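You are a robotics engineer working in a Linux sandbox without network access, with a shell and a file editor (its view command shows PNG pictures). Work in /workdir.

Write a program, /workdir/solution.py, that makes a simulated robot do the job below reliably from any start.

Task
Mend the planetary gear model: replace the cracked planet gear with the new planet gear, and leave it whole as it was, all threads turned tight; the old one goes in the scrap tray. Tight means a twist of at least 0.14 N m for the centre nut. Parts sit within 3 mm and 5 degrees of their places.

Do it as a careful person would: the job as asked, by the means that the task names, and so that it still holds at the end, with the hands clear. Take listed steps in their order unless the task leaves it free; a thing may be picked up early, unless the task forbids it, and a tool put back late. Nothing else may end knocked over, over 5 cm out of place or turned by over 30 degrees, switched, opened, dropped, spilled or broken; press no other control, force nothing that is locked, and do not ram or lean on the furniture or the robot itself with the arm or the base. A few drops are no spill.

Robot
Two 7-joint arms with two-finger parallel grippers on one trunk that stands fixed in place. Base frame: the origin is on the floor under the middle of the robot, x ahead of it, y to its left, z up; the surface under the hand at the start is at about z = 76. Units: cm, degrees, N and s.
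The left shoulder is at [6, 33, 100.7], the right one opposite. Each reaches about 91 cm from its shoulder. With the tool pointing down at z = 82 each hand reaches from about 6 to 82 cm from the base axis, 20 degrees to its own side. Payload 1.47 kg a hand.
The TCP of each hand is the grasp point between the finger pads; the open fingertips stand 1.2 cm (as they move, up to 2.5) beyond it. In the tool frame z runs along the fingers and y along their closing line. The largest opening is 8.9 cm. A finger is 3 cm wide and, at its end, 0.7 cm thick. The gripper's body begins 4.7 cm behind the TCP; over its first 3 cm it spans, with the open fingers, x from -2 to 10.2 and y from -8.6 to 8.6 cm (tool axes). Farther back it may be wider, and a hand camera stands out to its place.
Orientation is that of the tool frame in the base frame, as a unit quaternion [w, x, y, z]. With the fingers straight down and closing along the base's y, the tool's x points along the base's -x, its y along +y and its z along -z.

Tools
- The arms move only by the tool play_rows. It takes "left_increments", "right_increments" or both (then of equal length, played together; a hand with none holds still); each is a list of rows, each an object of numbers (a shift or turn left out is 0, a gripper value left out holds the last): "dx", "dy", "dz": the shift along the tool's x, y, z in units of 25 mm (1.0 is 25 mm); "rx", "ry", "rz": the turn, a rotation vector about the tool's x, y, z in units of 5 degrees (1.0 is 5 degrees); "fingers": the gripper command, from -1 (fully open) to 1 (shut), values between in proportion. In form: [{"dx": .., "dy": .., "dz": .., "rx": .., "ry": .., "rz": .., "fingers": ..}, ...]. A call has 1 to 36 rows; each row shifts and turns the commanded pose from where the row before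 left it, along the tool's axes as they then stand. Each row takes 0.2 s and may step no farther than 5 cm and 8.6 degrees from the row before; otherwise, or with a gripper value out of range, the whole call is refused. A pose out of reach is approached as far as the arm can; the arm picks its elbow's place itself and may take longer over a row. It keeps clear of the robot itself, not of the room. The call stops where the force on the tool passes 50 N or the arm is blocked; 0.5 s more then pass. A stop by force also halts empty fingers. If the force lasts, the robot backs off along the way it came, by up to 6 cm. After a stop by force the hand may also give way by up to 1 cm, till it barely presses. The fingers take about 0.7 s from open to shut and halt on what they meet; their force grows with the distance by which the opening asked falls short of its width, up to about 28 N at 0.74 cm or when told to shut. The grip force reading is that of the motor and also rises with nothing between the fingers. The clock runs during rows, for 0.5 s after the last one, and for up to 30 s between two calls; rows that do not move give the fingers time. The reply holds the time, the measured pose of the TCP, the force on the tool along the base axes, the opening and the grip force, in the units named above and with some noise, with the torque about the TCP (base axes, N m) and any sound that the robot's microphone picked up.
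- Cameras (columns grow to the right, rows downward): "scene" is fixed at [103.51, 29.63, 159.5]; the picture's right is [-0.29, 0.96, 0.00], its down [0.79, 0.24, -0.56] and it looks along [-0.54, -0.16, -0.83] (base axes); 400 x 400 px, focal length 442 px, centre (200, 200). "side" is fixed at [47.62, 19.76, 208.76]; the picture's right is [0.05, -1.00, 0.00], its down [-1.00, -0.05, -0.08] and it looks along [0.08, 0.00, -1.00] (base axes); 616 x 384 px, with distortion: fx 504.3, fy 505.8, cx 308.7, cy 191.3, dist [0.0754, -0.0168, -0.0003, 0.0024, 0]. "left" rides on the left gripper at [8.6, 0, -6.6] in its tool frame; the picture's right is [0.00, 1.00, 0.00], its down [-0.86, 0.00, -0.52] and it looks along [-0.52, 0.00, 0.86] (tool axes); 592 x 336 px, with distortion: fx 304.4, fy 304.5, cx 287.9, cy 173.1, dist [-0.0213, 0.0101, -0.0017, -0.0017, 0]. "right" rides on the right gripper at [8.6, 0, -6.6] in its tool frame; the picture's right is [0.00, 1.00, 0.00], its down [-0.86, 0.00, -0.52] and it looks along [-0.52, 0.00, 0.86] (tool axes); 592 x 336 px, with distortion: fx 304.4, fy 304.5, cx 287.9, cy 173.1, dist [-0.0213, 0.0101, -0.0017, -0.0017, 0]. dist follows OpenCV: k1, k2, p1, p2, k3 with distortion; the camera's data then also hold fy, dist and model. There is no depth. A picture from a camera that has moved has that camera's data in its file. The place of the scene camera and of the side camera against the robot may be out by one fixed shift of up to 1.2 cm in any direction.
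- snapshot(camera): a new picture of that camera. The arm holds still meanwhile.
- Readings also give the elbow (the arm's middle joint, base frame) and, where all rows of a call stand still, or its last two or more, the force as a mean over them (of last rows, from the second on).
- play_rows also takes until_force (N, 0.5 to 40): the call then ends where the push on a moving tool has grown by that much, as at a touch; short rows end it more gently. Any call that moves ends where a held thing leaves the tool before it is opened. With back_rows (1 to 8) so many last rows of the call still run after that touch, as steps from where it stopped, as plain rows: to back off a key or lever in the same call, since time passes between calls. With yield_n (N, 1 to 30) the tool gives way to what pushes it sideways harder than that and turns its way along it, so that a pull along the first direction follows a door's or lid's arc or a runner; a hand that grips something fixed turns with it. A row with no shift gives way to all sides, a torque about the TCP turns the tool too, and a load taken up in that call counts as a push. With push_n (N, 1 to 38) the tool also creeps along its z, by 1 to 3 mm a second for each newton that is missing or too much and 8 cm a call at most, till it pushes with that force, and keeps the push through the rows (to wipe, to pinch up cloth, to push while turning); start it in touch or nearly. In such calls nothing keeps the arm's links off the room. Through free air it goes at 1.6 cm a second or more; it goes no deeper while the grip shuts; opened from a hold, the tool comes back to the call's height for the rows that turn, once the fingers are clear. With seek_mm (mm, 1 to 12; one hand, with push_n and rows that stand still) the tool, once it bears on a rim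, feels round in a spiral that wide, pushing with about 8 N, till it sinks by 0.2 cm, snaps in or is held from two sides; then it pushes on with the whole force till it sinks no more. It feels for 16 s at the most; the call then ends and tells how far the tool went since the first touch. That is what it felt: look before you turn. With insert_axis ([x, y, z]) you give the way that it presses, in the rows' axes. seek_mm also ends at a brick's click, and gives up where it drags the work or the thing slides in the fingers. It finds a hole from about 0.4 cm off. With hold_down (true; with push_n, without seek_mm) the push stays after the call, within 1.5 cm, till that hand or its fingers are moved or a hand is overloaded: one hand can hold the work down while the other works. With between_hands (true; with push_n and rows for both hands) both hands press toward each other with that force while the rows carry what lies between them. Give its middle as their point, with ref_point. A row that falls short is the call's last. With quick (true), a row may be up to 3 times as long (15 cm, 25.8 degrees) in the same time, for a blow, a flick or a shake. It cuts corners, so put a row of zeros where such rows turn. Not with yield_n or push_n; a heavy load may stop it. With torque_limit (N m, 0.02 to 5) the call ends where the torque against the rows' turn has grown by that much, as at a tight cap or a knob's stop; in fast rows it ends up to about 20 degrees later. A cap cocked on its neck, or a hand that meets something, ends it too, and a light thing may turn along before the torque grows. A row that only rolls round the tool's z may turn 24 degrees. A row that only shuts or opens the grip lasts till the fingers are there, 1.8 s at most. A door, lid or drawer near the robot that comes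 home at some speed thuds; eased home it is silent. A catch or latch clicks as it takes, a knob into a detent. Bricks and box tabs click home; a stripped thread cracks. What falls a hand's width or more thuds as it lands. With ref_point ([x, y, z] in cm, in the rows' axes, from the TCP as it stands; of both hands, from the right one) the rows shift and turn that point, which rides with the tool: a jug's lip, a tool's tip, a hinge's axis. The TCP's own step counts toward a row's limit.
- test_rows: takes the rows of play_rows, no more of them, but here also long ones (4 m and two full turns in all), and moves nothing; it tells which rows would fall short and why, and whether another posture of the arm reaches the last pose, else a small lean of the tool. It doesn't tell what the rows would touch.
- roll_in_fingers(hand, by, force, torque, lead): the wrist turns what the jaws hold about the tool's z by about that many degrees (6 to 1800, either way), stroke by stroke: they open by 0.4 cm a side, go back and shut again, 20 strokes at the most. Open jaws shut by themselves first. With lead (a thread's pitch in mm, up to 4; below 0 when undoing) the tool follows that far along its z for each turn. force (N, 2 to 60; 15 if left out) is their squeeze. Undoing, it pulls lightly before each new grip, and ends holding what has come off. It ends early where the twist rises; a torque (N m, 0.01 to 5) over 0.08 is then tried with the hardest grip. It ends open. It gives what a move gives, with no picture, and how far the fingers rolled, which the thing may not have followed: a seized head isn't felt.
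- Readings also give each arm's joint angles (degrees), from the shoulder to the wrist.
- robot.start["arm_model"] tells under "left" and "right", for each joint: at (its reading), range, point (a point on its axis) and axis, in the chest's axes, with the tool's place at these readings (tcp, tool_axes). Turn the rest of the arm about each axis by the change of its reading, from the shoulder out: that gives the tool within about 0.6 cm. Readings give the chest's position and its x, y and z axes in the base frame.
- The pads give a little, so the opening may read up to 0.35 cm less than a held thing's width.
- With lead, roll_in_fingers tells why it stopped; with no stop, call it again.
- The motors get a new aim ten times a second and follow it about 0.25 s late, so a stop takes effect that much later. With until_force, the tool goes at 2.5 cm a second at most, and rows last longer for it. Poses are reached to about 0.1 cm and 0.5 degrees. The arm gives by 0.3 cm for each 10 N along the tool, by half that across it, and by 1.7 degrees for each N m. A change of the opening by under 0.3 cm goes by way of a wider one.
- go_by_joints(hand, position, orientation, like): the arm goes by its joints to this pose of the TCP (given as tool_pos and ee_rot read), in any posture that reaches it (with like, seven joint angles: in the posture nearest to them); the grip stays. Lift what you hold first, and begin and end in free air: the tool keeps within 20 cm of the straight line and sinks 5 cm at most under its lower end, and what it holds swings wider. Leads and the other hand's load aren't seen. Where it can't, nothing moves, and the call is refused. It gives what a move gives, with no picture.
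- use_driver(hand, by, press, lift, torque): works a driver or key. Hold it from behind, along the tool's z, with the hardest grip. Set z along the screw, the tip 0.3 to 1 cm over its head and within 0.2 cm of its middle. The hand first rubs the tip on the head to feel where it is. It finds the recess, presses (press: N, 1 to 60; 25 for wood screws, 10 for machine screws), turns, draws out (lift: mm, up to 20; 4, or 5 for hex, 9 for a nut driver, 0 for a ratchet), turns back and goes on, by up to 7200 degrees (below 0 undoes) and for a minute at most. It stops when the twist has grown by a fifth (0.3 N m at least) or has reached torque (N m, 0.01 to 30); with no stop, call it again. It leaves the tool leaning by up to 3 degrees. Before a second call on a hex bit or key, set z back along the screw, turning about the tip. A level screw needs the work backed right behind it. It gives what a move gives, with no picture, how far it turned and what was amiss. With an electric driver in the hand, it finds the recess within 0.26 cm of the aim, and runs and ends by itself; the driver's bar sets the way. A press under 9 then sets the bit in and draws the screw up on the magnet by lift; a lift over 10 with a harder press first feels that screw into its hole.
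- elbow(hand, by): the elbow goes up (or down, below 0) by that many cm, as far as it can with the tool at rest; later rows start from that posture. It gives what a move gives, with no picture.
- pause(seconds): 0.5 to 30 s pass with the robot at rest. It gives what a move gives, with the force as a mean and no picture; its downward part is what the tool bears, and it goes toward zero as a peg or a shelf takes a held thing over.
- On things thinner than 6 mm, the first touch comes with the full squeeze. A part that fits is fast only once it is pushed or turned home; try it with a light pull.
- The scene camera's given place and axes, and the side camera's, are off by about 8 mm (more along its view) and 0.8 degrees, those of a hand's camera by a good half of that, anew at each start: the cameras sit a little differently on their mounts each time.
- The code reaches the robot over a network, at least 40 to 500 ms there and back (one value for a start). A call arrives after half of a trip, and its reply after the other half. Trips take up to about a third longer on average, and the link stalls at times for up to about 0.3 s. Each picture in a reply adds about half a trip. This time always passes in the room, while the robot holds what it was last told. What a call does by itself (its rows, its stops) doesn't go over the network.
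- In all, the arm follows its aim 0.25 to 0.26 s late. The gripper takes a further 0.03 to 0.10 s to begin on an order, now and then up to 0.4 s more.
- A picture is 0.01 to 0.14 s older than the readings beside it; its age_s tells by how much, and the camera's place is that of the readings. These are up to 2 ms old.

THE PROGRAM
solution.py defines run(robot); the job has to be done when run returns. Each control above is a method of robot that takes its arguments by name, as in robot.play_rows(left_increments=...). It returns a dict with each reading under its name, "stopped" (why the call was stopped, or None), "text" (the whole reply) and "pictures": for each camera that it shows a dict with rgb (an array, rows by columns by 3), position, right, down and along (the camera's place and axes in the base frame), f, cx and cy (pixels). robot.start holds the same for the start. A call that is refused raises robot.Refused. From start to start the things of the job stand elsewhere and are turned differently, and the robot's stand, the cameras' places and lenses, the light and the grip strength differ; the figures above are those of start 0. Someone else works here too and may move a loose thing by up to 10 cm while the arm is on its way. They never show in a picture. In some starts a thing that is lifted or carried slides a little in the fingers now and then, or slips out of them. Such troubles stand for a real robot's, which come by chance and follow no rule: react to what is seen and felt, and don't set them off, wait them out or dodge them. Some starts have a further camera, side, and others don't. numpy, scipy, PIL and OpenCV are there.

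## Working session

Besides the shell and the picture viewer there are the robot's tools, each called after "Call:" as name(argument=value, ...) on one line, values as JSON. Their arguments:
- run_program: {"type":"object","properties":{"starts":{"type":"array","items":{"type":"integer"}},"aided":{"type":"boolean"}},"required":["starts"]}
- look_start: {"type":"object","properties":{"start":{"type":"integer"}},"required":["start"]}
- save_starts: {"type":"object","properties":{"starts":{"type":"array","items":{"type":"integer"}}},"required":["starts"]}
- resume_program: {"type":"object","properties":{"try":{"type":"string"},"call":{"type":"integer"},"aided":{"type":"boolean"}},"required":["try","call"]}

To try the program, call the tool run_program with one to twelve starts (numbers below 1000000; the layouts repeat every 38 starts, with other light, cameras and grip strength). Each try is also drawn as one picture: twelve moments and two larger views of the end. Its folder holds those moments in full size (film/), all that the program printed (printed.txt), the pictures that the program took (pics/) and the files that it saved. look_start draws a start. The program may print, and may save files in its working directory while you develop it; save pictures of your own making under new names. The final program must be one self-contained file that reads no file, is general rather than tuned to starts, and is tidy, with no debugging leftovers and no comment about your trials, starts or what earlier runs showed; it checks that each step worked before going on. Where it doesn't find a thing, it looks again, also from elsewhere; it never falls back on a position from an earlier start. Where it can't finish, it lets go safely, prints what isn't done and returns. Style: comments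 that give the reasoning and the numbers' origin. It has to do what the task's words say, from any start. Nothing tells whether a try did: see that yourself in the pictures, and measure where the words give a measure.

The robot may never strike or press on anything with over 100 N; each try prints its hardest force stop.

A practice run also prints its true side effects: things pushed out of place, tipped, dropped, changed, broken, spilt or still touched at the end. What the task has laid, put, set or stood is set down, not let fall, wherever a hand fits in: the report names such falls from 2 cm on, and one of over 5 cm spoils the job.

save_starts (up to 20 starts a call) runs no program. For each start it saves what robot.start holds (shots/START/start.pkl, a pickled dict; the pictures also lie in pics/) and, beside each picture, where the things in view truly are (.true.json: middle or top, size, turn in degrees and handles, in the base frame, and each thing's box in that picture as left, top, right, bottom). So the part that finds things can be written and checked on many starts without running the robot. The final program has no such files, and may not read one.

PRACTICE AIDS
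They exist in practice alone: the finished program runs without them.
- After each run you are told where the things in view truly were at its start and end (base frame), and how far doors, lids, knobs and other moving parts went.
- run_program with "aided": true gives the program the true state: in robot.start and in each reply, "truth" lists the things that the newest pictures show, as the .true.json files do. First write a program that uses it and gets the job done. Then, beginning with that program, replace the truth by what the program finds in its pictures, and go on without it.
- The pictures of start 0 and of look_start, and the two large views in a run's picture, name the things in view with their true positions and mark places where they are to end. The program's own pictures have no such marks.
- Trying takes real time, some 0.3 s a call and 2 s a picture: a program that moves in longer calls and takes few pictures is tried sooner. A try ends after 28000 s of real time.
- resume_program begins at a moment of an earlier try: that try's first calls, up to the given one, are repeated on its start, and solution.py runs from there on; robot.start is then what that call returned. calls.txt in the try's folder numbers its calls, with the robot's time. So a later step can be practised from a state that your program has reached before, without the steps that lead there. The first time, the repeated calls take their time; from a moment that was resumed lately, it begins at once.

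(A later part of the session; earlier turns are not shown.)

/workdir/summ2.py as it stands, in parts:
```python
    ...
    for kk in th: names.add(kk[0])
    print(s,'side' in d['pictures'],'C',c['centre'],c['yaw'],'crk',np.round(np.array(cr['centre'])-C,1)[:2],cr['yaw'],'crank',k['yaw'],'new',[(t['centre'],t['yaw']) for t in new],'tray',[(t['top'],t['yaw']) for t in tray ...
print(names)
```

```bash
cd /workdir
mkdir -p dev; cat > dev/v1_core.py <<'E'
# ---------------------------------------------------------------------------
# Small geometry helpers
# ---------------------------------------------------------------------------

def rot_z(deg):
    c, s = np.cos(np.radians(deg)), np.sin(np.radians(deg))
    return np.array([[c, -s, 0.0], [s, c, 0.0], [0.0, 0.0, 1.0]])


def rot_vec(deg):
    return Rotation.from_rotvec(deg, degrees=True).as_matrix()


def unit(deg):
    return rot_z(deg)[:, 0]


def wrap(angle, period=360.0):
    return (angle + period / 2) % period - period / 2


def bearing(v):
    return float(np.degrees(np.arctan2(v[1], v[0])))


def at_height(p, z):
    return np.array([p[0], p[1], z], float)


def flat_distance(a, b):
    return float(np.hypot(a[0] - b[0], a[1] - b[1]))


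# ---------------------------------------------------------------------------
# Solid models: every part is a few upright prisms
# ---------------------------------------------------------------------------

def circle(radius, x=0.0, y=0.0, corners=48):
    a = np.linspace(0, 2 * np.pi, corners, endpoint=False)
    return np.c_[x + radius * np.cos(a), y + radius * np.sin(a)]


def box(x0, x1, y0, y1):
    return np.array([[x0, y0], [x1, y0], [x1, y1], [x0, y1]], float)


def turned(outline, deg):
    return outline @ rot_z(deg)[:2, :2].T


def star(count, profile):
    """Outline of `count` teeth, one on +x; profile: (radius, half width), root first."""
    half = np.array(profile, float)
    tooth = np.vstack([half * [1, -1], half[::-1]])
    return np.vstack([turned(tooth, 360 * k / count) for k in range(count)])


class Shape:
    """A union of prisms (outline, bottom, top) less holes of the same form.

    Keeps a voxel grid, to tell what the part hides, and sample points along
    its outlines, which are matched with the edges in a picture.
    """
    VOXEL = 0.05

    def __init__(self, prisms, holes=(), spacing=0.12):
        corners = np.vstack([outline for outline, _, _ in prisms])
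        self.low = np.append(corners.min(0), min(p[1] for p in prisms)) - 0.2
        self.high = np.append(corners.max(0), max(p[2] for p in prisms)) + 0.2
        self.radius = float(np.linalg.norm(corners, axis=1).max())
        self.height = float(max(p[2] for p in prisms))
        self.grid = np.zeros(np.ceil((self.high - self.low) / self.VOXEL).astype(int), bool)
        for group, filled in ((prisms, True), (holes, False)):
            for outline, z0, z1 in group:
                mask = np.zeros(self.grid.shape[:2], np.uint8)
                cells = ((outline - self.low[:2]) / self.VOXEL - 0.5)[:, ::-1]
                cv2.fillPoly(mask, [np.round(cells * 16).astype(np.int32)], 1, shift=4)
                if filled:
                    mask = cv2.erode(mask, np.ones((3, 3), np.uint8))
                k0, k1 = np.round((np.array([z0, z1]) - self.low[2]) / self.VOXEL).astype(int)
                self.grid[mask > 0, k0:k1] = filled
        self.walls = [self._wall(*p, spacing, 1) for p in prisms]
        self.walls += [self._wall(*p, spacing, -1) for p in holes]

    @staticmethod
    def _wall(outline, z0, z1, spacing, side):
        closed = np.vstack([outline, outline[:1]])
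        length = np.r_[0, np.cumsum(np.linalg.norm(np.diff(closed, axis=0), axis=1))]
        count = max(24, int(length[-1] / spacing))
        s = (np.arange(count) + 0.5) * length[-1] / count
        xy = np.c_[np.interp(s, length, closed[:, 0]), np.interp(s, length, closed[:, 1])]
        along = np.diff(closed, axis=0)[np.searchsorted(length, s) - 1]
        along = np.c_[along / np.linalg.norm(along, axis=1)[:, None], np.zeros(count)]
        return xy, along, side * np.cross(along, [0, 0, 1]), z0, z1

    def contains(self, points):
        cells = np.floor((points - self.low) / self.VOXEL).astype(int)
        cells = np.clip(cells, 0, np.array(self.grid.shape) - 1)
        return self.grid[cells[..., 0], cells[..., 1], cells[..., 2]]

    def hides(self, points, eye):
        """Whether the part lies between each point and the eye (part frame)."""
        rays = eye - points
        rays /= np.linalg.norm(rays, axis=1)[:, None]
        safe = np.where(np.abs(rays) < 1e-6, 1e-6, rays)
        ends = np.stack([(self.low - points) / safe, (self.high - points) / safe])
        enter = np.maximum(ends.min(0).max(1), 0.1)
        leave = np.minimum(ends.max(0).min(1), np.linalg.norm(eye - points, axis=1))
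        hidden = np.zeros(len(points), bool)
        crossing = leave > enter
        if crossing.any():
            steps = int(np.clip((leave - enter).max() / 0.1, 2, 60))
            t = np.linspace(enter[crossing], leave[crossing], steps).T[..., None]
            hidden[crossing] = self.contains(
                points[crossing, None] + t * rays[crossing, None]).any(1)
        return hidden

    def edges(self, eye):
        """Points, tangents and kinds of the edges that may show from `eye` (part frame).

        Kind 0 is a silhouette, kind 1 a crease between two faces in view.
        """
        points, tangents, kinds = [], [], []
        for xy, along, outward, z0, z1 in self.walls:
            facing = ((eye[:2] - xy) * outward[:, :2]).sum(1) > 0
            for z, up in ((z0, -1), (z1, 1)):
                rim = np.c_[xy, np.full(len(xy), z)]
                face_seen = (eye[2] - z) * up > 0
                # A rim is no edge where another prism carries the face on, or has cut it off.
                keep = ((facing | face_seen)
                        & ~self.contains(rim + 0.07 * outward - [0, 0, 0.07 * up])
                        & self.contains(rim - 0.12 * outward - [0, 0, 0.07 * up]))
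                joined = self.contains(rim + 0.1 * outward + [0, 0, 0.07 * up])
                points.append(rim[keep])
                tangents.append(along[keep])
                kinds.append(((facing & face_seen) | joined)[keep])
            heights = np.arange(z0 + 0.12, z1 - 0.1, 0.15)
            for i in np.flatnonzero(facing != np.roll(facing, 1)):
                if along[i] @ along[i - 1] > 0.9:
                    line = np.c_[np.tile((xy[i] + xy[i - 1]) / 2, (len(heights), 1)), heights]
                    line = line[~self.contains(line + 0.1 * outward[i])
                                & self.contains(line - 0.12 * outward[i])]
                    points.append(line)
                    tangents.append(np.tile([0, 0, 1.0], (len(line), 1)))
                    kinds.append(np.zeros(len(line), bool))
        return np.vstack(points), np.vstack(tangents), np.concatenate(kinds)


class Body:
    """A shape at a pose in the base frame."""

    def __init__(self, shape, p, R):
        self.shape, self.p = shape, np.array(p, float)
        self.R = rot_z(R) if np.isscalar(R) else R

    @property
    def yaw(self):
        return bearing(self.R[:, 0])

    @property
    def tilt(self):
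        return float(np.degrees(np.arccos(np.clip(self.R[2, 2], -1, 1))))

    def to_base(self, points):
        return np.asarray(points) @ self.R.T + self.p

    def to_local(self, points):
        return (np.asarray(points) - self.p) @ self.R

    def hides(self, points, eye):
        return self.shape.hides(self.to_local(points), self.to_local(eye))


# ---------------------------------------------------------------------------
# Pictures and edge fitting
# ---------------------------------------------------------------------------

class View:
    """A picture with its camera. `mount` corrects the given camera pose (cm, degrees)."""

    def __init__(self, picture, mount=(0, 0, 0, 0, 0, 0), fingers=()):
        self.rgb = np.ascontiguousarray(picture["rgb"][..., :3], np.float32)
        self.smooth = cv2.GaussianBlur(self.rgb, (0, 0), 0.7)
        self.size = np.array(self.rgb.shape[1::-1])
        self.focal = np.array([picture["f"], picture.get("fy", picture["f"])], float)
        self.centre = np.array([picture["cx"], picture["cy"]], float)
        self.dist = np.array(picture.get("dist", np.zeros(5)), float)
        axes = np.array([picture["right"], picture["down"], picture["along"]], float).T
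        self.given_R = Rotation.from_matrix(axes).as_matrix()
        self.given_p = np.array(picture["position"], float)
        self.fingers = list(fingers)
        self.set_mount(mount)

    def set_mount(self, mount):
        self.p = self.given_p + self.given_R @ mount[:3]
        self.R = self.given_R @ rot_vec(mount[3:])

    def project(self, points):
        local = (np.asarray(points) - self.p) @ self.R
        depth = np.maximum(local[..., 2], 1e-3)
        x, y = np.clip(local[..., 0] / depth, -2, 2), np.clip(local[..., 1] / depth, -2, 2)
        k1, k2, p1, p2, k3 = self.dist
        r2 = x * x + y * y
        gain = 1 + r2 * (k1 + r2 * (k2 + r2 * k3))
        return np.stack([x * gain + 2 * p1 * x * y + p2 * (r2 + 2 * x * x),
                         y * gain + p1 * (r2 + 2 * y * y) + 2 * p2 * x * y],
                        -1) * self.focal + self.centre

    def on_plane(self, pixels, z):
        """Where the pixels' rays meet the level plane at height z."""
        pixels = np.asarray(pixels, float)
        matrix = np.array([[self.focal[0], 0, self.centre[0]],
                           [0, self.focal[1], self.centre[1]], [0, 0, 1]])
        xy = cv2.undistortPoints(pixels.reshape(-1, 1, 2), matrix, self.dist).reshape(-1, 2)
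        rays = np.c_[xy, np.ones(len(xy))] @ self.R.T
        reach = (z - self.p[2]) / np.minimum(rays[:, 2], -1e-3)
        return (self.p + rays * reach[:, None]).reshape(*pixels.shape[:-1], 3)

    def in_frame(self, pixels, margin=3):
        return ((pixels > margin) & (pixels < self.size - 1 - margin)).all(-1)

    def sample(self, image, pixels):
        """Bilinear values of `image` at an array (a, b, 2) of pixels."""
        pixels = pixels.astype(np.float32)
        return cv2.remap(image, pixels[..., 0], pixels[..., 1], cv2.INTER_LINEAR,
                         borderMode=cv2.BORDER_REPLICATE)

    def visible_edges(self, body, others):
        """The body's edge points (its own frame) in view, their normals in the picture, kinds."""
        local, tangents, kinds = body.shape.edges(body.to_local(self.p))
        points = body.to_base(local)
        pixels = self.project(points)
        step = self.project(points + 0.05 * tangents @ body.R.T) - pixels
        keep = self.in_frame(pixels) & (np.linalg.norm(step, axis=1) > 0.1)
        for other in [body, *others, *self.fingers]:
            keep[keep] = ~other.hides(points[keep], self.p)
        normals = np.c_[step[keep, 1], -step[keep, 0]]
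        return local[keep], normals / np.linalg.norm(normals, axis=1)[:, None], kinds[keep]

    def nearest_edges(self, pixels, normals, reach):
        """Offset (px) and contrast of the best edge within `reach` along each normal."""
        offsets = np.arange(-reach - 1.5, reach + 1.6, 0.5)
        line = pixels[:, None] + offsets[:, None] * normals[:, None]
        side = 0.7 * np.c_[-normals[:, 1], normals[:, 0]][:, None]
        colours = sum(self.sample(self.smooth, line + k * side) for k in (-1, 0, 1)) / 3
        slope = np.linalg.norm(colours[:, 4:] - colours[:, :-4], axis=2) / 2
        before, here, after = slope[:, :-2], slope[:, 1:-1], slope[:, 2:]
        offsets = offsets[3:-3]
        peaks = (here >= before) & (here > after)
        score = peaks * np.sqrt(here) * np.exp(-0.5 * (offsets / reach) ** 2)
        best = np.arange(len(pixels)), score.argmax(1)
        curve = np.minimum((before - 2 * here + after)[best], -1e-6)
        shift = np.clip(0.25 * (before - after)[best] / curve, -0.25, 0.25)
        return offsets[best[1]] + shift, here[best] * peaks[best]


def fit_edges(views, scene, start, sigma, reaches=(4, 2.5, 2, 1.5)):
    """Fit parameters so that the bodies' edges lie on the pictures' edges.

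    scene(x, view) gives the bodies to fit and those that only hide things.
    `sigma` says how far each parameter may be from `start`. Returns the
    parameters and, for each fitted body, the share of its silhouette found.
    """
    start, sigma = np.array(start, float), np.array(sigma, float)
    x = start.copy()
    for reach in reaches:
        matches = []
        for view in views:
            fitted, hiding = scene(x, view)
            matches.append([])
            for body in fitted:
                others = [b for b in fitted if b is not body] + hiding
                local, normals, creases = view.visible_edges(body, others)
                if len(local) == 0:
                    matches[-1].append((local, normals, np.zeros(0), np.zeros(0), creases))
                    continue
                pixels = view.project(body.to_base(local))
                offset, contrast = view.nearest_edges(pixels, normals, reach)
                # Creases are rounded and catch highlights, so they count for less.
                weight = np.clip((contrast - 2) / 12, 0, 1) * np.where(creases, 0.3, 1)
                matches[-1].append((local, normals, (pixels * normals).sum(1) + offset,
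                                    weight, creases))

        def misses(x):
            return [[(view.project(body.to_base(m[0])) * m[1]).sum(1) - m[2]
                     for body, m in zip(scene(x, view)[0], found)]
                    for view, found in zip(views, matches)]

        def flat(nested):
            return np.concatenate([item for group in nested for item in group])

        weights = flat([[m[3] for m in found] for found in matches])
        miss = flat(misses(x))
        jacobian = np.array([(flat(misses(x + 1e-3 * e)) - miss) / 1e-3
                             for e in np.eye(len(x))]).T
        step = np.zeros(len(x))
        for _ in range(6):
            # Neighbouring samples err together, hence the 0.25; Cauchy weights drop outliers.
            w = 0.25 * weights / (1 + ((miss + jacobian @ step) / (0.3 * reach)) ** 2)
            step = -np.linalg.solve((jacobian.T * w) @ jacobian + np.diag(sigma ** -2),
                                    (jacobian.T * w) @ miss + (x - start) / sigma ** 2)
        x = x + step
    final = misses(x)
    shares = []
    for k in range(len(final[0])):
        hits = np.concatenate([((np.abs(f[k]) < 1.0) & (m[k][3] > 0.1))[~m[k][4]]
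                               for f, m in zip(final, matches)])
        shares.append(hits.sum() / max(len(hits), 15))
    return x, shares
E
cat > dev/head.py <<'E'
import cv2
import numpy as np
from scipy.spatial.transform import Rotation


E
cat > dev/util.py <<'E'
import json,glob,cv2,numpy as np
def load(path):
    d=json.load(open(path.replace('.png','.json')))
    d['rgb']=cv2.imread(path)[:,:,::-1].copy()
    return d
def overlay(view,fitted,hiding=(),scale=4,pad=12,crop=None):
    allp=[]
    for b in fitted:
        l,n,k=view.visible_edges(b,[o for o in fitted if o is not b]+list(hiding))
        allp.append((view.project(b.to_base(l)),k))
    P=np.vstack([p for p,_ in allp])
    if crop is None:
        if len(P)==0: P=np.array([[0,0],view.size-1])
        x0,y0=np.maximum(P.min(0)-pad,0).astype(int); x1,y1=np.minimum(P.max(0)+pad,view.size).astype(int)
    else: x0,y0,x1,y1=crop
    im=view.rgb[y0:y1,x0:x1,::-1].astype(np.uint8)
    im=cv2.resize(im,None,fx=scale,fy=scale,interpolation=cv2.INTER_CUBIC)
    for p,k in allp:
        for q,kk in zip(p,k):
            c=((q-[x0,y0]+0.5)*scale-0.5)
            cv2.circle(im,tuple(np.round(c*16).astype(int)),14,(255,0,255) if kk else (0,255,0),-1,cv2.LINE_AA,4)
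    return im
def sheet(ims,path,cols=3,cell=None):
    if cell:
        ims=[cv2.resize(i,None,fx=cell/max(i.shape[:2]),fy=cell/max(i.shape[:2]),interpolation=cv2.INTER_AREA) for i in ims]
    H=max(i.shape[0] for i in ims);W=max(i.shape[1] for i in ims)
    ims=[cv2.copyMakeBorder(i,0,H-i.shape[0],0,W-i.shape[1],0) for i in ims]
    while len(ims)%cols: ims.append(np.zeros_like(ims[0]))
    cv2.imwrite(path,np.vstack([np.hstack(ims[i:i+cols]) for i in range(0,len(ims),cols)]))
E
cat > dev/geo1.py <<'E'
# joint fit of ring radius/height, nut top and hand-eye from simple circles
exec(open('dev/head.py').read()); exec(open('dev/v1_core.py').read()); exec(open('dev/util.py').read())
from scipy.optimize import least_squares
views=[View(load(f'runs/003_start11/pics/{k:03d}_left.png')) for k in (2,4,7,9,11,14,16,18)]
def circ(cx,cy,r,z,a): return np.c_[cx+r*np.cos(a),cy+r*np.sin(a),np.full(len(a),z)]
# brass ring: yellow blob edges ; ring: blue outer boundary
obs=[]
for v in views:
    r,g,b=v.smooth.transpose(2,0,1)
    blue=((b-np.maximum(r,g))>0.25*b)&(b>40)
    ys,xs=np.nonzero(blue); 
    c=v.project([56.8,16,86.3])
    yel=((r-b)>0.4*r)&(g>0.6*r)&(r>70)
    n,l,st,cen=cv2.connectedComponentsWithStats(yel.astype(np.uint8))
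    k=min([k for k in range(1,n) if st[k,4]>60],key=lambda k:np.linalg.norm(cen[k]-c))
    cnt=max(cv2.findContours((l==k).astype(np.uint8),cv2.RETR_EXTERNAL,cv2.CHAIN_APPROX_NONE)[0],key=len)[:,0]
    e=cv2.fitEllipse(cnt); print(np.round(c,1),np.round(e[0],1),np.round(e[1],1))
    obs.append(e)
def res(x):
    out=[]
    for v,e in zip(views,obs):
        v.set_mount(x[:6]); out+=list(v.project(x[6:9])-e[0])
    return np.r_[out,x[:3]/0.5*0.3,x[3:6]/0.5*0.3,(x[6:9]-[56.8,16,86.3])/0.05*0.3]
s=least_squares(res,np.r_[np.zeros(6),56.8,16,86.3]); print(s.x.round(3), s.fun[:16].round(2))
ims=[]
for v in (views[1],views[2],views[4]):
    v.set_mount(s.x[:6])
    # ortho views at candidate heights
    for z in (79.9,):
        g=np.mgrid[-8:8:0.02,-8:8:0.02].transpose(1,2,0)
        P=np.dstack([56.8+g[...,0],16+g[...,1],np.full(g.shape[:2],z)])
        im=v.sample(v.rgb,v.project(P))[:,:,::-1].astype(np.uint8).copy()
        for r in (5.0,5.55,6.3): cv2.circle(im,(400,400),int(r*50),(0,255,0),1)
        ims.append(im)
sheet(ims[:2],'pics/m.png',2)
E
python3 dev/geo1.py
```

```text
[289.5 215.4] [284.1 216.2] [15.1 19.4]
[291.5 178.6] [284.  177.6] [41.6 41.8]
[289.1 249.7] [282.5 253.8] [12.  25.7]
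[290.5 245.5] [283.6 249. ] [12.2 25.9]
[287.1 247.7] [282.7 250.6] [13.4 29. ]
[288.8 211.4] [284.6 212.7] [11.8 16.9]
[286.7 245.9] [170.3 232.9] [ 6.4 12.9]
[287.1 250.3] [ 32.8 298.2] [70.8 84.9]
[ 0.613 -0.363 14.164  5.032  4.086 21.11  56.363 16.468 81.883] [-1.654e+01 -1.316e+01 -1.000e-02  0.000e+00 -1.709e+01 -3.320e+00
  2.848e+01 -5.410e+00  5.290e+00  5.341e+01 -1.582e+01 -7.130e+00
 -6.051e+01 -6.020e+00  6.641e+01 -1.743e+01]
```

View /workdir/pics/m.png

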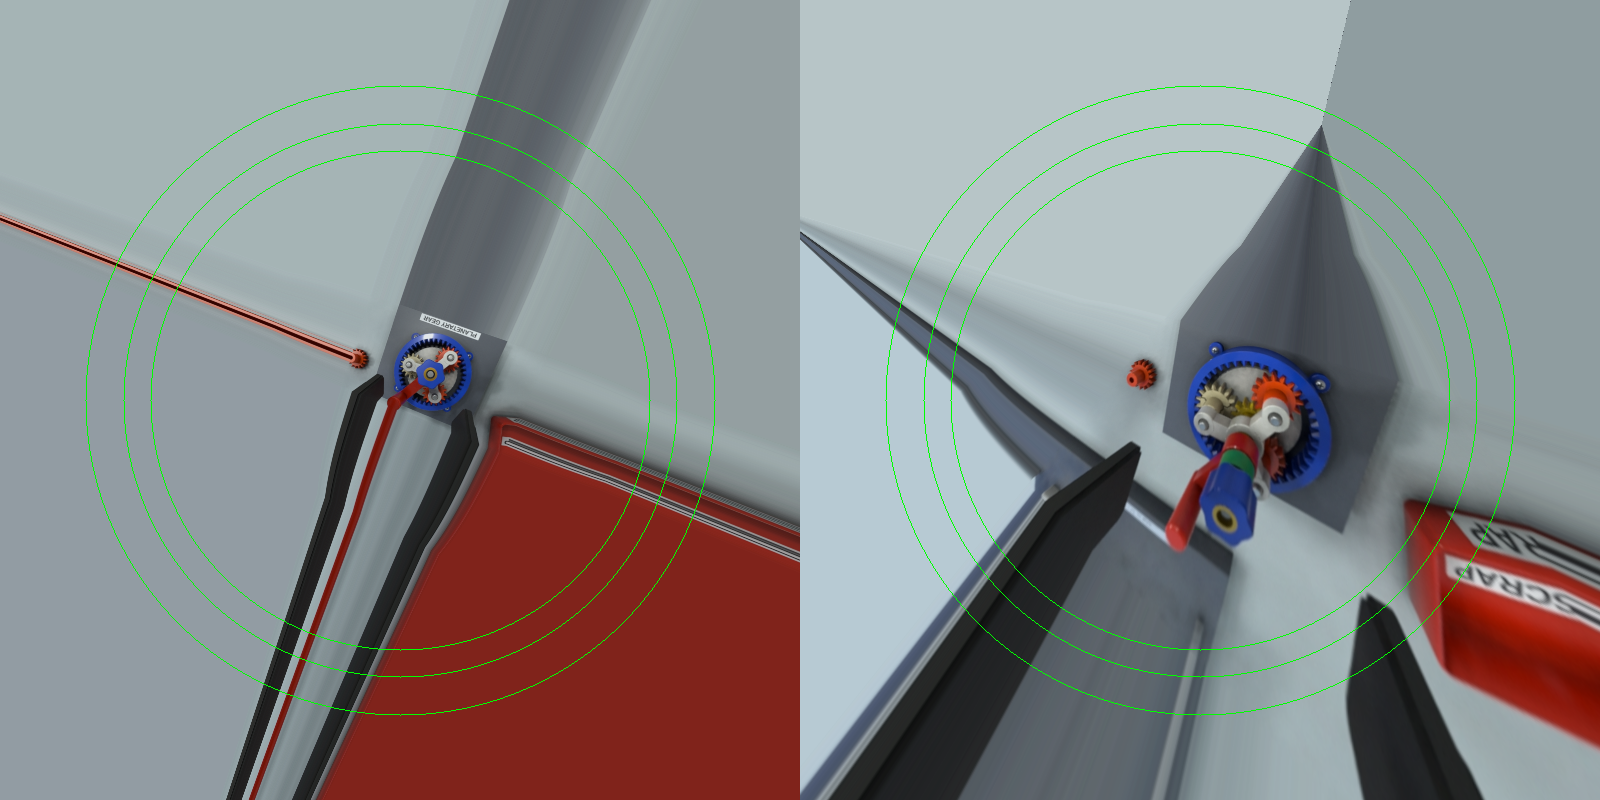

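```bash
cd /workdir; sed -i 's/for k in (2,4,7,9,11,14,16,18)/for k in (2,4,7,9,11,14)/; s/s.fun\[:16\]/s.fun[:12]/; s/np.round(e\[1\],1))/np.round(e[1],1)) if 0 else 0/' dev/geo1.py; python3 dev/geo1.py
```

```text
[ 1.3100e-01  2.4000e-02  7.7600e-01 -1.3000e-01  7.8000e-02 -6.8100e-01
  5.6800e+01  1.5916e+01  8.6333e+01] [ 0.33  0.56 -0.16  0.   -0.11  0.04  0.91 -0.3  -0.57  0.05 -0.4  -0.34]
```

View /workdir/pics/m.png

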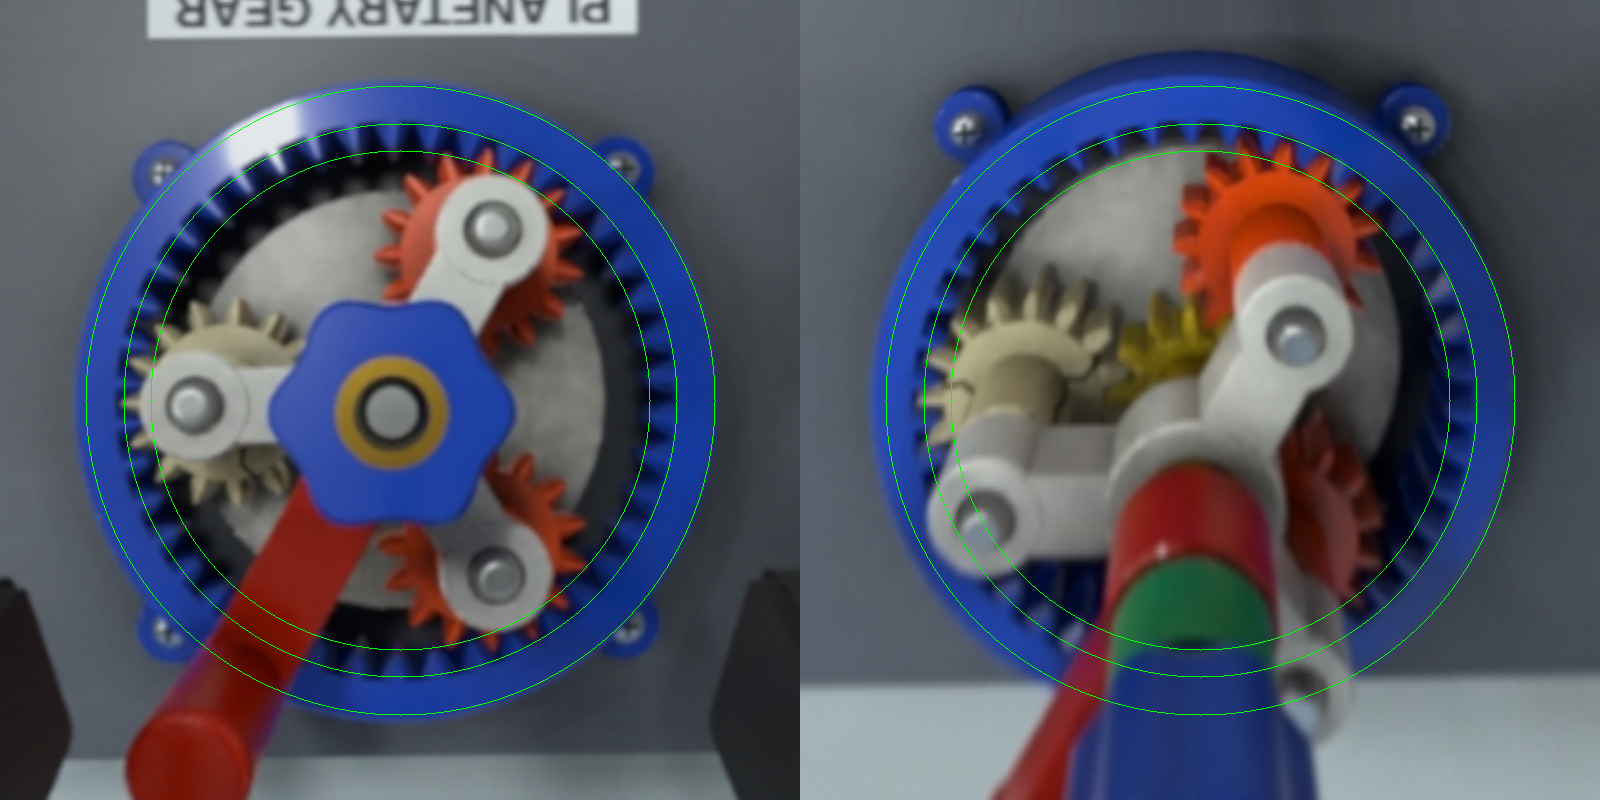

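```bash
cd /workdir; cat > dev/v2_parts.py <<'E'
def lobed_outline():
    a = np.linspace(0, 2 * np.pi, 96, endpoint=False)
    r = 1.355 + 0.095 * np.cos(6 * a)
    return np.c_[r * np.cos(a), r * np.sin(a)]

PIN_RADIUS = 3.375
PINS = [PIN_RADIUS * unit(120 * k)[:2] for k in range(3)]
RING = Shape([(circle(6.4, corners=120), 1.6, 3.9)]
             + [(circle(0.8, *(7.0 * unit(45 + 90 * k)[:2])), 1.6, 2.0) for k in range(4)],
             [(star(42, [(5.03, 0.31), (5.55, 0.12)]), 1.6, 3.9)])
BOARD = Shape([(box(-8.0, 9.6, -10, 10), 0.0, 1.6)], spacing=0.4)
POST = Shape([(circle(0.4), 7.75, 10.1)])
CARRIER = Shape([(circle(4.5, corners=96), 2.2, 2.7)] + [(circle(0.3, *xy), 2.7, 6.4) for xy in PINS])
SUN = Shape([(star(12, [(1.18, 0.2), (1.5, 0.16), (1.72, 0.06)]), 0, 0.9), (circle(0.8), 0.9, 3.65),
             (circle(0.8, corners=6), 3.65, 4.85)])
GEAR = Shape([(star(15, [(1.56, 0.21), (1.85, 0.17), (2.1, 0.06)]), 0, 0.9), (circle(1.55), 0.9, 1.0), (circle(0.95), 1.0, 2.3)],
             [(circle(0.36), 0, 2.3)], spacing=0.08)
SPIDER = Shape([(circle(1.45), 0, 1.0)] + [(circle(0.9, *xy), 0, 1.0) for xy in PINS]
               + [(turned(box(1.2, 2.8, -0.6, 0.6), 120 * k), 0, 1.0) for k in range(3)],
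               [(circle(0.88), 0, 1.0)] + [(circle(0.42, *xy), 0, 1.0) for xy in PINS], spacing=0.1)
CRANK = Shape([(circle(1.23), 0, 1.15), (box(0.9, 5.0, -0.7, 0.7), 0, 0.6), (circle(0.8, 5.0), 0, 3.4)],
              [(circle(0.9, corners=6), 0, 1.15)], spacing=0.1)
COLLAR = Shape([(circle(1.1), 0, 1.0)], [(circle(0.47), 0, 1.0)], spacing=0.08)
NUT = Shape([(lobed_outline(), 0, 1.4), (circle(0.68), 1.4, 1.45)], [(circle(0.42), 0, 1.45)], spacing=0.08)
FINGER = Shape([(box(-1.6, 1.6, -0.05, 0.85), -0.1, 2.0), (box(-1.6, 1.6, -0.05, 1.6), 2.0, 5.0), (box(-1.9, 1.9, 0.3, 4.5), 4.2, 8.0)], spacing=1)

def fingertip(width):
    return float(np.interp(width, [0, 2.2, 3, 4, 5, 6, 7, 8, 8.9], [2.5, 2.52, 2.5, 2.42, 2.3, 2.12, 1.88, 1.58, 1.25]))

def finger_bodies(p, R, width):
    """Both fingers, as things that hide."""
    return [Body(FINGER, p + R @ [0, side * width / 2, fingertip(width)], R @ np.diag([-side, side, -1.0])) for side in (1, -1)]
E
cat >> dev/util.py <<'E'
CAM_R=np.array([[0,1,0],[-0.856,0,-0.517],[-0.517,0,0.856]]).T
def tool_of(pic):
    A=Rotation.from_matrix(np.array([pic['right'],pic['down'],pic['along']]).T).as_matrix()
    R=A@Rotation.from_matrix(CAM_R).as_matrix().T
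    return np.array(pic['position'])-R@[8.6,0,-6.6],R
def mkview(path,w,mount=np.zeros(6)):
    pic=load(path); p,R=tool_of(pic)
    v=View(pic,mount,finger_bodies(p,R,w)); v.tool=(p,R); v.name=path; return v
def wall_report(name,items):
    """items: (view, body, others). per wall: outward offset and rim heights"""
    shape=items[0][1].shape; walls=shape.walls
    for wi,wall in enumerate(walls):
        shape.walls=[wall]; A=[];B=[];W=[]
        for v,b,o in items:
            l,n,k=v.visible_edges(b,o)
            if len(l)==0: continue
            px=v.project(b.to_base(l)); off,con=v.nearest_edges(px,n,3)
            idx=np.linalg.norm(l[:,None,:2]-wall[0][None],axis=2).argmin(1)
            d=lambda dl:((v.project(b.to_base(l+dl*1e-2))-px)*n).sum(1)*100
            dz=d(np.array([0,0,1.]))
            A.append(np.c_[d(wall[2][idx]),dz*(abs(l[:,2]-wall[3])<1e-6),dz*(abs(l[:,2]-wall[4])<1e-6)]);B.append(off);W.append(np.clip((con-2)/12,0,1)*np.where(k,0.3,1))
        if not A: continue
        A,B,W=np.vstack(A),np.concatenate(B),np.concatenate(W); x=np.zeros(3)
        for _ in range(10):
            w=W/(1+((A@x-B)/0.6)**2); x=np.linalg.solve((A.T*w)@A+np.eye(3)*20,(A.T*w)@B)
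        print(f'{name} wall{wi} n={len(B)} out {x[0]:+.3f} z0 {wall[3]}{x[1]:+.2f}({(A[:,1]!=0).sum()}) z1 {wall[4]}{x[2]:+.2f}({(A[:,2]!=0).sum()}) med|r| {np.median(abs(A@x-B)):.2f}')
    shape.walls=walls
E
cat > dev/geo2.py <<'E'
for f in ('head','v1_core','v2_parts','util'): exec(open(f'dev/{f}.py').read())
import time
m0=np.array([0.131,0.024,0.776,-0.13,0.078,-0.68])
views=[mkview(f'runs/003_start11/pics/{k:03d}_left.png',8.87) for k in (2,4,7,9,11,14,16,18)]
def model(x,level):
    c=np.array([x[0],x[1],x[2]]); yaw=x[3]; car=x[4]
    B=[Body(RING,c,yaw),Body(BOARD,c,yaw),Body(CARRIER,c,car),Body(SUN,c+[0,0,2.9],x[6]),Body(POST,c,0)]
    B+=[Body(GEAR,c+PIN_RADIUS*unit(car+120*k)+[0,0,2.9],x[5]) for k in range(3) if level>0 or k>0]
    if level>=2: B.append(Body(SPIDER,c+[0,0,5.2],car))
    if level>=3: B+=[Body(CRANK,c+[0,0,6.6],x[6]),Body(COLLAR,c+[0,0,7.8],0),Body(NUT,c+[0,0,8.9],-90)]
    return B
def scene(x,v):
    v.set_mount(x[:6]); return model(x[6:],3),[]
t=time.time()
x,sh=fit_edges(views,scene,np.r_[m0,56.8,15.92,76,180,-90,6,-30],[.5,.5,.5,1,1,1,1,1,0.01,3,3,3,3],(5,4,3,2,2,1.5))
print(time.time()-t,x.round(3),np.round(sh,2))
np.save('dev/m11.npy',x[:6])
B=model(x[6:],3)
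for i,nm in enumerate('ring board carrier sun post g0 g1 g2 spider crank collar nut'.split()):
    if nm in('g2','sun','post'):continue
    wall_report(nm,[(v,B[i],[b for b in B if b is not B[i]]) for v in views])
sheet([overlay(views[k],B,crop=(130,0,450,300),scale=2.5) for k in (1,4)],'pics/m.png',2)
E
python3 dev/geo2.py
```

```text
11.769188404083252 [ 1.16000e-01  8.90000e-02  9.05000e-01  1.90000e-02  2.19000e-01
 -1.72000e-01  5.68110e+01  1.59120e+01  7.59810e+01  1.80195e+02
 -8.99200e+01  6.21300e+00 -2.99780e+01] [0.52 0.14 0.6  0.53 0.4  0.7  0.66 0.64 0.57 0.58 0.86 0.55]
ring wall0 n=3068 out +0.003 z0 1.6+0.50(575) z1 3.9-0.03(2301) med|r| 0.36
ring wall1 n=253 out -0.063 z0 1.6+0.08(64) z1 2.0+0.17(177) med|r| 1.42
ring wall2 n=110 out +0.005 z0 1.6+0.06(21) z1 2.0+0.22(85) med|r| 0.90
ring wall3 n=102 out +0.023 z0 1.6+0.15(16) z1 2.0+0.11(82) med|r| 1.17
ring wall4 n=206 out -0.071 z0 1.6+0.09(53) z1 2.0+0.25(145) med|r| 1.44
ring wall5 n=3903 out +0.028 z0 1.6+0.00(609) z1 3.9-0.01(3294) med|r| 0.99
board wall0 n=951 out +0.013 z0 0.0+0.36(50) z1 1.6+0.37(901) med|r| 0.90
carrier wall0 n=1251 out -0.012 z0 2.2+0.21(379) z1 2.7+0.03(848) med|r| 0.51
carrier wall1 n=260 out +0.015 z0 2.7+0.00(0) z1 6.4+0.04(188) med|r| 0.81
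carrier wall2 n=180 out +0.014 z0 2.7+0.00(0) z1 6.4+0.01(131) med|r| 0.60
carrier wall3 n=275 out +0.021 z0 2.7+0.00(0) z1 6.4+0.04(192) med|r| 0.93
g0 wall0 n=1701 out +0.000 z0 0+0.02(417) z1 0.9-0.01(1236) med|r| 0.70
g0 wall1 n=952 out +0.027 z0 0.9+0.10(356) z1 1.0+0.01(596) med|r| 0.43
g0 wall2 n=557 out -0.003 z0 1.0-0.00(225) z1 2.3-0.06(242) med|r| 0.48
g0 wall3 n=8 out -0.048 z0 0+0.00(0) z1 2.3-0.02(8) med|r| 0.93
g1 wall0 n=1254 out +0.001 z0 0+0.14(323) z1 0.9+0.05(897) med|r| 0.60
g1 wall1 n=653 out +0.033 z0 0.9+0.08(246) z1 1.0-0.01(407) med|r| 0.41
g1 wall2 n=356 out +0.008 z0 1.0-0.05(138) z1 2.3+0.05(158) med|r| 0.53
g1 wall3 n=6 out -0.088 z0 0+0.00(0) z1 2.3-0.00(6) med|r| 1.03
spider wall0 n=444 out +0.057 z0 0+0.04(159) z1 1.0+0.14(238) med|r| 0.46
spider wall1 n=538 out +0.049 z0 0-0.07(144) z1 1.0-0.03(330) med|r| 0.49
spider wall2 n=408 out +0.060 z0 0+0.04(84) z1 1.0-0.03(271) med|r| 0.30
spider wall3 n=601 out +0.055 z0 0+0.01(174) z1 1.0-0.04(360) med|r| 0.39
spider wall4 n=297 out +0.056 z0 0+0.04(95) z1 1.0-0.04(202) med|r| 0.34
spider wall5 n=180 out +0.062 z0 0+0.05(60) z1 1.0-0.03(120) med|r| 0.35
spider wall6 n=337 out +0.058 z0 0+0.05(100) z1 1.0-0.02(237) med|r| 0.40
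spider wall7 n=69 out -0.026 z0 0+0.00(0) z1 1.0-0.05(69) med|r| 0.47
spider wall8 n=217 out -0.078 z0 0-0.34(9) z1 1.0+0.02(193) med|r| 0.30
spider wall9 n=150 out -0.080 z0 0-0.02(6) z1 1.0+0.02(125) med|r| 0.20
spider wall10 n=245 out -0.079 z0 0-0.16(13) z1 1.0+0.01(199) med|r| 0.32
crank wall0 n=643 out -0.032 z0 0-0.06(237) z1 1.15+0.05(334) med|r| 0.75
crank wall1 n=572 out -0.007 z0 0-0.07(219) z1 0.6+0.20(353) med|r| 0.59
crank wall2 n=760 out -0.031 z0 0-0.06(68) z1 3.4-0.15(383) med|r| 0.88
collar wall0 n=344 out -0.002 z0 0+0.02(278) z1 1.0+0.06(20) med|r| 0.33
collar wall1 n=19 out +0.041 z0 0+0.02(12) z1 1.0-0.03(7) med|r| 0.62
nut wall0 n=1405 out -0.022 z0 0+0.10(365) z1 1.4-0.02(880) med|r| 0.58
nut wall2 n=283 out +0.008 z0 0-0.06(22) z1 1.45+0.02(256) med|r| 0.36
```

View /workdir/pics/m.png

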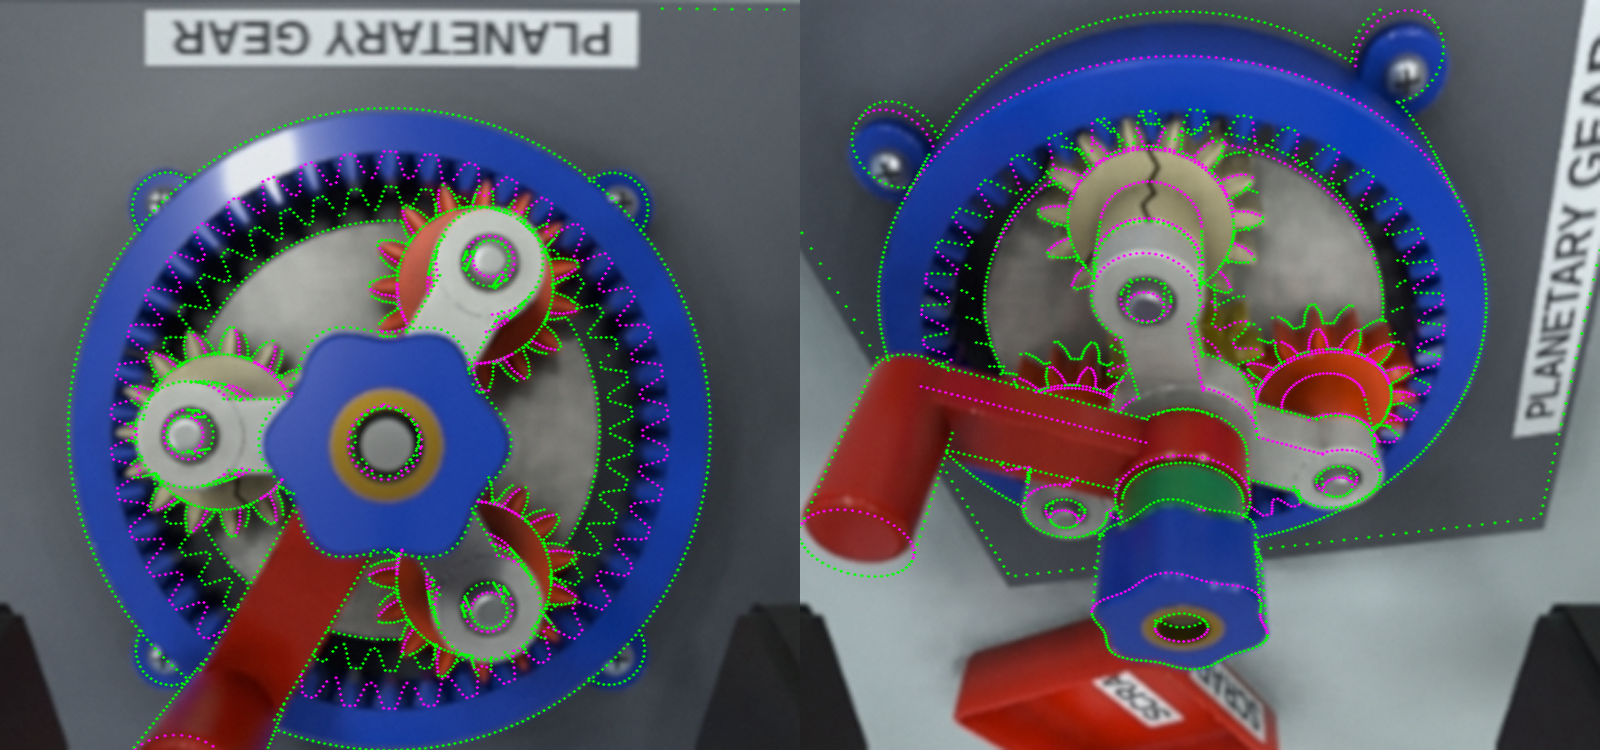

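```bash
cd /workdir; python3 - <<'E'
s=open('dev/v1_core.py').read()
s=s.replace('''    def __init__(self, prisms, holes=(), spacing=0.12):
''','''    def __init__(self, prisms, holes=(), marks=(), spacing=0.12):
''')
s=s.replace('''        self.walls += [self._wall(*p, spacing, -1) for p in holes]
''','''        self.walls += [self._wall(*p, spacing, -1) for p in holes]
        self.marks = [self._wall(outline, z, z, spacing, 1) for outline, z in marks]
''')
s=s.replace('''                k0, k1 = np.round((np.array([z0, z1]) - self.low[2]) / self.VOXEL).astype(int)
                self.grid[mask > 0, k0:k1] = filled''','''                k0, k1 = np.round((np.array([z0, z1]) - self.low[2]) / self.VOXEL).astype(int)
                self.grid[mask > 0, max(k0, 0):k1] = filled''')
s=s.replace('''        return np.vstack(points), np.vstack(tangents), np.concatenate(kinds)''','''        for xy, along, _, z, _ in self.marks:
            points.append(np.c_[xy, np.full(len(xy), z)])
            tangents.append(along)
            kinds.append(np.zeros(len(xy), bool))
        return np.vstack(points), np.vstack(tangents), np.concatenate(kinds)''')
s=s.replace('''    """A union of prisms (outline, bottom, top) less holes of the same form.

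''','''    """A union of prisms (outline, bottom, top) less holes of the same form.

    Marks (outline, height) are changes of colour on a level face.
''')
open('dev/v1_core.py','w').write(s)
s=open('dev/v2_parts.py').read()
a=s.index('RING ='); b=s.index('FINGER =')
s=s[:a]+'''RING = Shape([(circle(6.4, corners=120), 2.2, 3.87)]
             + [(circle(0.75, *(6.9 * unit(45 + 90 * k)[:2])), 2.2, 2.5) for k in range(4)],
             [(star(42, [(5.03, 0.31), (5.55, 0.12)]), 0, 3.87)])
BOARD = Shape([(box(-10, 10, -9.6, 8.0), 0.0, 2.2)], spacing=0.4)
POST = Shape([(circle(0.4), 7.75, 10.1)])
CARRIER = Shape([(circle(4.5, corners=96), 2.4, 2.73)] + [(circle(0.3, *xy), 2.73, 6.4) for xy in PINS])
SUN = Shape([(star(12, [(1.18, 0.2), (1.5, 0.16), (1.72, 0.06)]), 0, 0.9), (circle(0.8), 0.9, 3.65),
             (circle(0.8, corners=6), 3.65, 4.85)])
GEAR = Shape([(star(15, [(1.56, 0.21), (1.85, 0.17), (2.1, 0.06)]), 0.05, 0.9), (circle(1.57), 0.9, 1.0), (circle(0.95), 1.0, 2.3)],
             [(circle(0.38), 0, 2.3)], spacing=0.08)
SPIDER = Shape([(circle(1.5), 0, 1.0)] + [(circle(0.95, *xy), 0, 1.0) for xy in PINS]
               + [(turned(box(1.2, 2.8, -0.65, 0.65), 120 * k), 0, 1.0) for k in range(3)],
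               [(circle(0.9), 0, 1.0)] + [(circle(0.48, *xy), 0, 1.0) for xy in PINS], spacing=0.1)
CRANK = Shape([(circle(1.23), 0, 1.2), (box(0.9, 5.0, -0.7, 0.7), 0, 0.8), (circle(0.8, 5.0), 0, 3.4)],
              [(circle(0.9, corners=6), 0, 1.2)], spacing=0.1)
COLLAR = Shape([(circle(1.1), 0, 1.0)], [(circle(0.47), 0, 1.0)], spacing=0.08)
NUT = Shape([(lobed_outline(), 0, 1.4)], [(circle(0.42), 0, 1.4)], [(circle(0.66), 1.4)], spacing=0.08)
'''+s[b:]
open('dev/v2_parts.py','w').write(s)
E
cat > dev/geo3.py <<'E'
for f in ('head','v1_core','v2_parts','util'): exec(open(f'dev/{f}.py').read())
m0=np.load('dev/m11.npy')
def model(x,level):
    c=np.array([x[0],x[1],x[2]]); yaw=x[3]; car=x[4]
    B=dict(ring=Body(RING,c,yaw),board=Body(BOARD,c,yaw),carrier=Body(CARRIER,c,car),sun=Body(SUN,c+[0,0,2.9],x[6]),post=Body(POST,c,0))
    for k in range(3):
        if level>0 or k>0: B['g%d'%k]=Body(GEAR,c+PIN_RADIUS*unit(car+120*k)+[0,0,2.9],x[5])
    if level>=2: B['spider']=Body(SPIDER,c+[0,0,5.2],car)
    if level>=3: B.update(crank=Body(CRANK,c+[0,0,6.6],x[6]),collar=Body(COLLAR,c+[0,0,7.8],0),nut=Body(NUT,c+[0,0,8.9],-90))
    return B
A=[mkview(f'runs/003_start11/pics/{k:03d}_left.png',8.87) for k in (2,4,7,9,11,14,16,18)]
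Bv=[mkview(f'runs/007_start11/pics/{k:03d}_left.png',4) for k in (93,95,97,99)]
Cv=[mkview(f'runs/008_start11/pics/{k:03d}_left.png',3.2) for k in (147,149,151)]
def group(views,level,x0,names,sm):
    def scene(x,v):
        v.set_mount(x[:6]); return list(model(x[6:],level).values()),[]
    x,sh=fit_edges(views,scene,np.r_[m0,x0],[sm]*6+[1,1,0.01,3,3,3,3],(5,3,2,1.5))
    print(x.round(3),np.round(sh,2))
    B=model(x[6:],level)
    for nm in names: wall_report(nm,[(v,B[nm],[b for b in B.values() if b is not B[nm]]) for v in views])
    return x,B
x,B=group(A,3,[56.8,15.92,76,-90,-90,6,-30],['ring','board'],0.5); m0=x[:6]; np.save('dev/m11.npy',m0)
# per-view consistency of the arm's reading
for v in A:
    xx,_=fit_edges([v],lambda y,v:(list(model(np.r_[y,x[10:]],3).values()),[]),x[6:10],[1,1,1,2],(2,1.5)); print('  view',(xx-x[6:10]).round(3))
ims=[overlay(A[4],list(B.values()),crop=(130,0,450,300),scale=2.5)]
x,B=group(Bv,2,[56.6,16,76,-89,-89,7,-31],[],0.001)
x,B=group(Cv,0,[56.6,16,76,-89,-89,7,-29],['carrier','sun','post','g1'],0.001)
ims+=[overlay(Cv[1],list(B.values()),crop=(130,0,450,300),scale=2.5)]
sheet(ims,'pics/m.png',2)
E
python3 dev/geo3.py
```

```text
[ 1.1700e-01  3.8000e-02  9.1200e-01 -1.3900e-01  2.1800e-01 -1.2000e-01
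  5.6809e+01  1.5913e+01  7.5976e+01 -8.9729e+01 -9.0043e+01  6.1740e+00
 -3.0012e+01] [0.81 0.23 0.63 0.56 0.29 0.72 0.7  0.71 0.87 0.61 0.88 0.57]
ring wall0 n=3010 out +0.002 z0 2.2-0.06(594) z1 3.87+0.00(2280) med|r| 0.35
ring wall1 n=118 out +0.039 z0 2.2+0.28(20) z1 2.5+0.03(96) med|r| 0.38
ring wall2 n=112 out +0.030 z0 2.2-0.07(15) z1 2.5+0.05(94) med|r| 0.38
ring wall3 n=204 out +0.032 z0 2.2+0.25(52) z1 2.5+0.02(147) med|r| 0.53
ring wall4 n=253 out +0.033 z0 2.2+0.28(67) z1 2.5+0.03(180) med|r| 0.50
ring wall5 n=3244 out +0.012 z0 0+0.00(0) z1 3.87-0.05(3244) med|r| 0.64
board wall0 n=983 out -0.014 z0 0.0+0.30(50) z1 2.2-0.14(933) med|r| 0.37
  view [-0.02  -0.021  0.013  0.123]
  view [ 0.018  0.012 -0.073  0.356]
  view [-0.021 -0.011  0.02  -0.016]
  view [ 0.015 -0.026  0.013 -0.215]
  view [-0.019  0.004  0.011 -0.048]
  view [-0.01   0.023  0.036  0.164]
  view [-0.006  0.003  0.01   0.005]
  view [0.002 0.016 0.    0.037]
[ 1.1700e-01  3.8000e-02  9.1200e-01 -1.3900e-01  2.1800e-01 -1.2000e-01
  5.6665e+01  1.5906e+01  7.5980e+01 -8.9362e+01 -8.9407e+01  6.4410e+00
 -3.1431e+01] [0.76 0.19 0.66 0.41 0.75 0.7  0.66 0.69 0.79]
[ 1.1700e-01  3.8000e-02  9.1200e-01 -1.3900e-01  2.1800e-01 -1.2000e-01
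  5.6676e+01  1.5905e+01  7.5984e+01 -8.9235e+01 -8.9365e+01  7.0940e+00
 -2.9340e+01] [0.82 0.02 0.53 0.48 0.67 0.74 0.77]
carrier wall0 n=579 out -0.010 z0 2.4+0.31(149) z1 2.73-0.01(426) med|r| 0.32
carrier wall1 n=251 out +0.087 z0 2.73+0.07(35) z1 6.4-0.12(72) med|r| 0.60
carrier wall2 n=67 out +0.090 z0 2.73+0.00(0) z1 6.4-0.08(33) med|r| 0.38
carrier wall3 n=72 out +0.002 z0 2.73+0.00(0) z1 6.4-0.00(38) med|r| 1.48
sun wall0 n=388 out +0.004 z0 0+0.11(48) z1 0.9-0.05(340) med|r| 0.55
sun wall1 n=187 out +0.115 z0 0.9+0.06(34) z1 3.65+0.04(85) med|r| 0.45
sun wall2 n=132 out +0.020 z0 3.65-0.01(26) z1 4.85-0.01(106) med|r| 1.13
post wall0 n=156 out -0.010 z0 7.75-0.06(24) z1 10.1-0.06(72) med|r| 0.46
g1 wall0 n=788 out -0.006 z0 0.05+0.06(193) z1 0.9-0.02(570) med|r| 0.67
g1 wall1 n=374 out +0.007 z0 0.9+0.03(130) z1 1.0-0.01(244) med|r| 0.48
g1 wall2 n=256 out +0.023 z0 1.0-0.04(82) z1 2.3-0.07(142) med|r| 0.36
g1 wall3 n=36 out -0.026 z0 0+0.00(0) z1 2.3-0.03(32) med|r| 0.17
```

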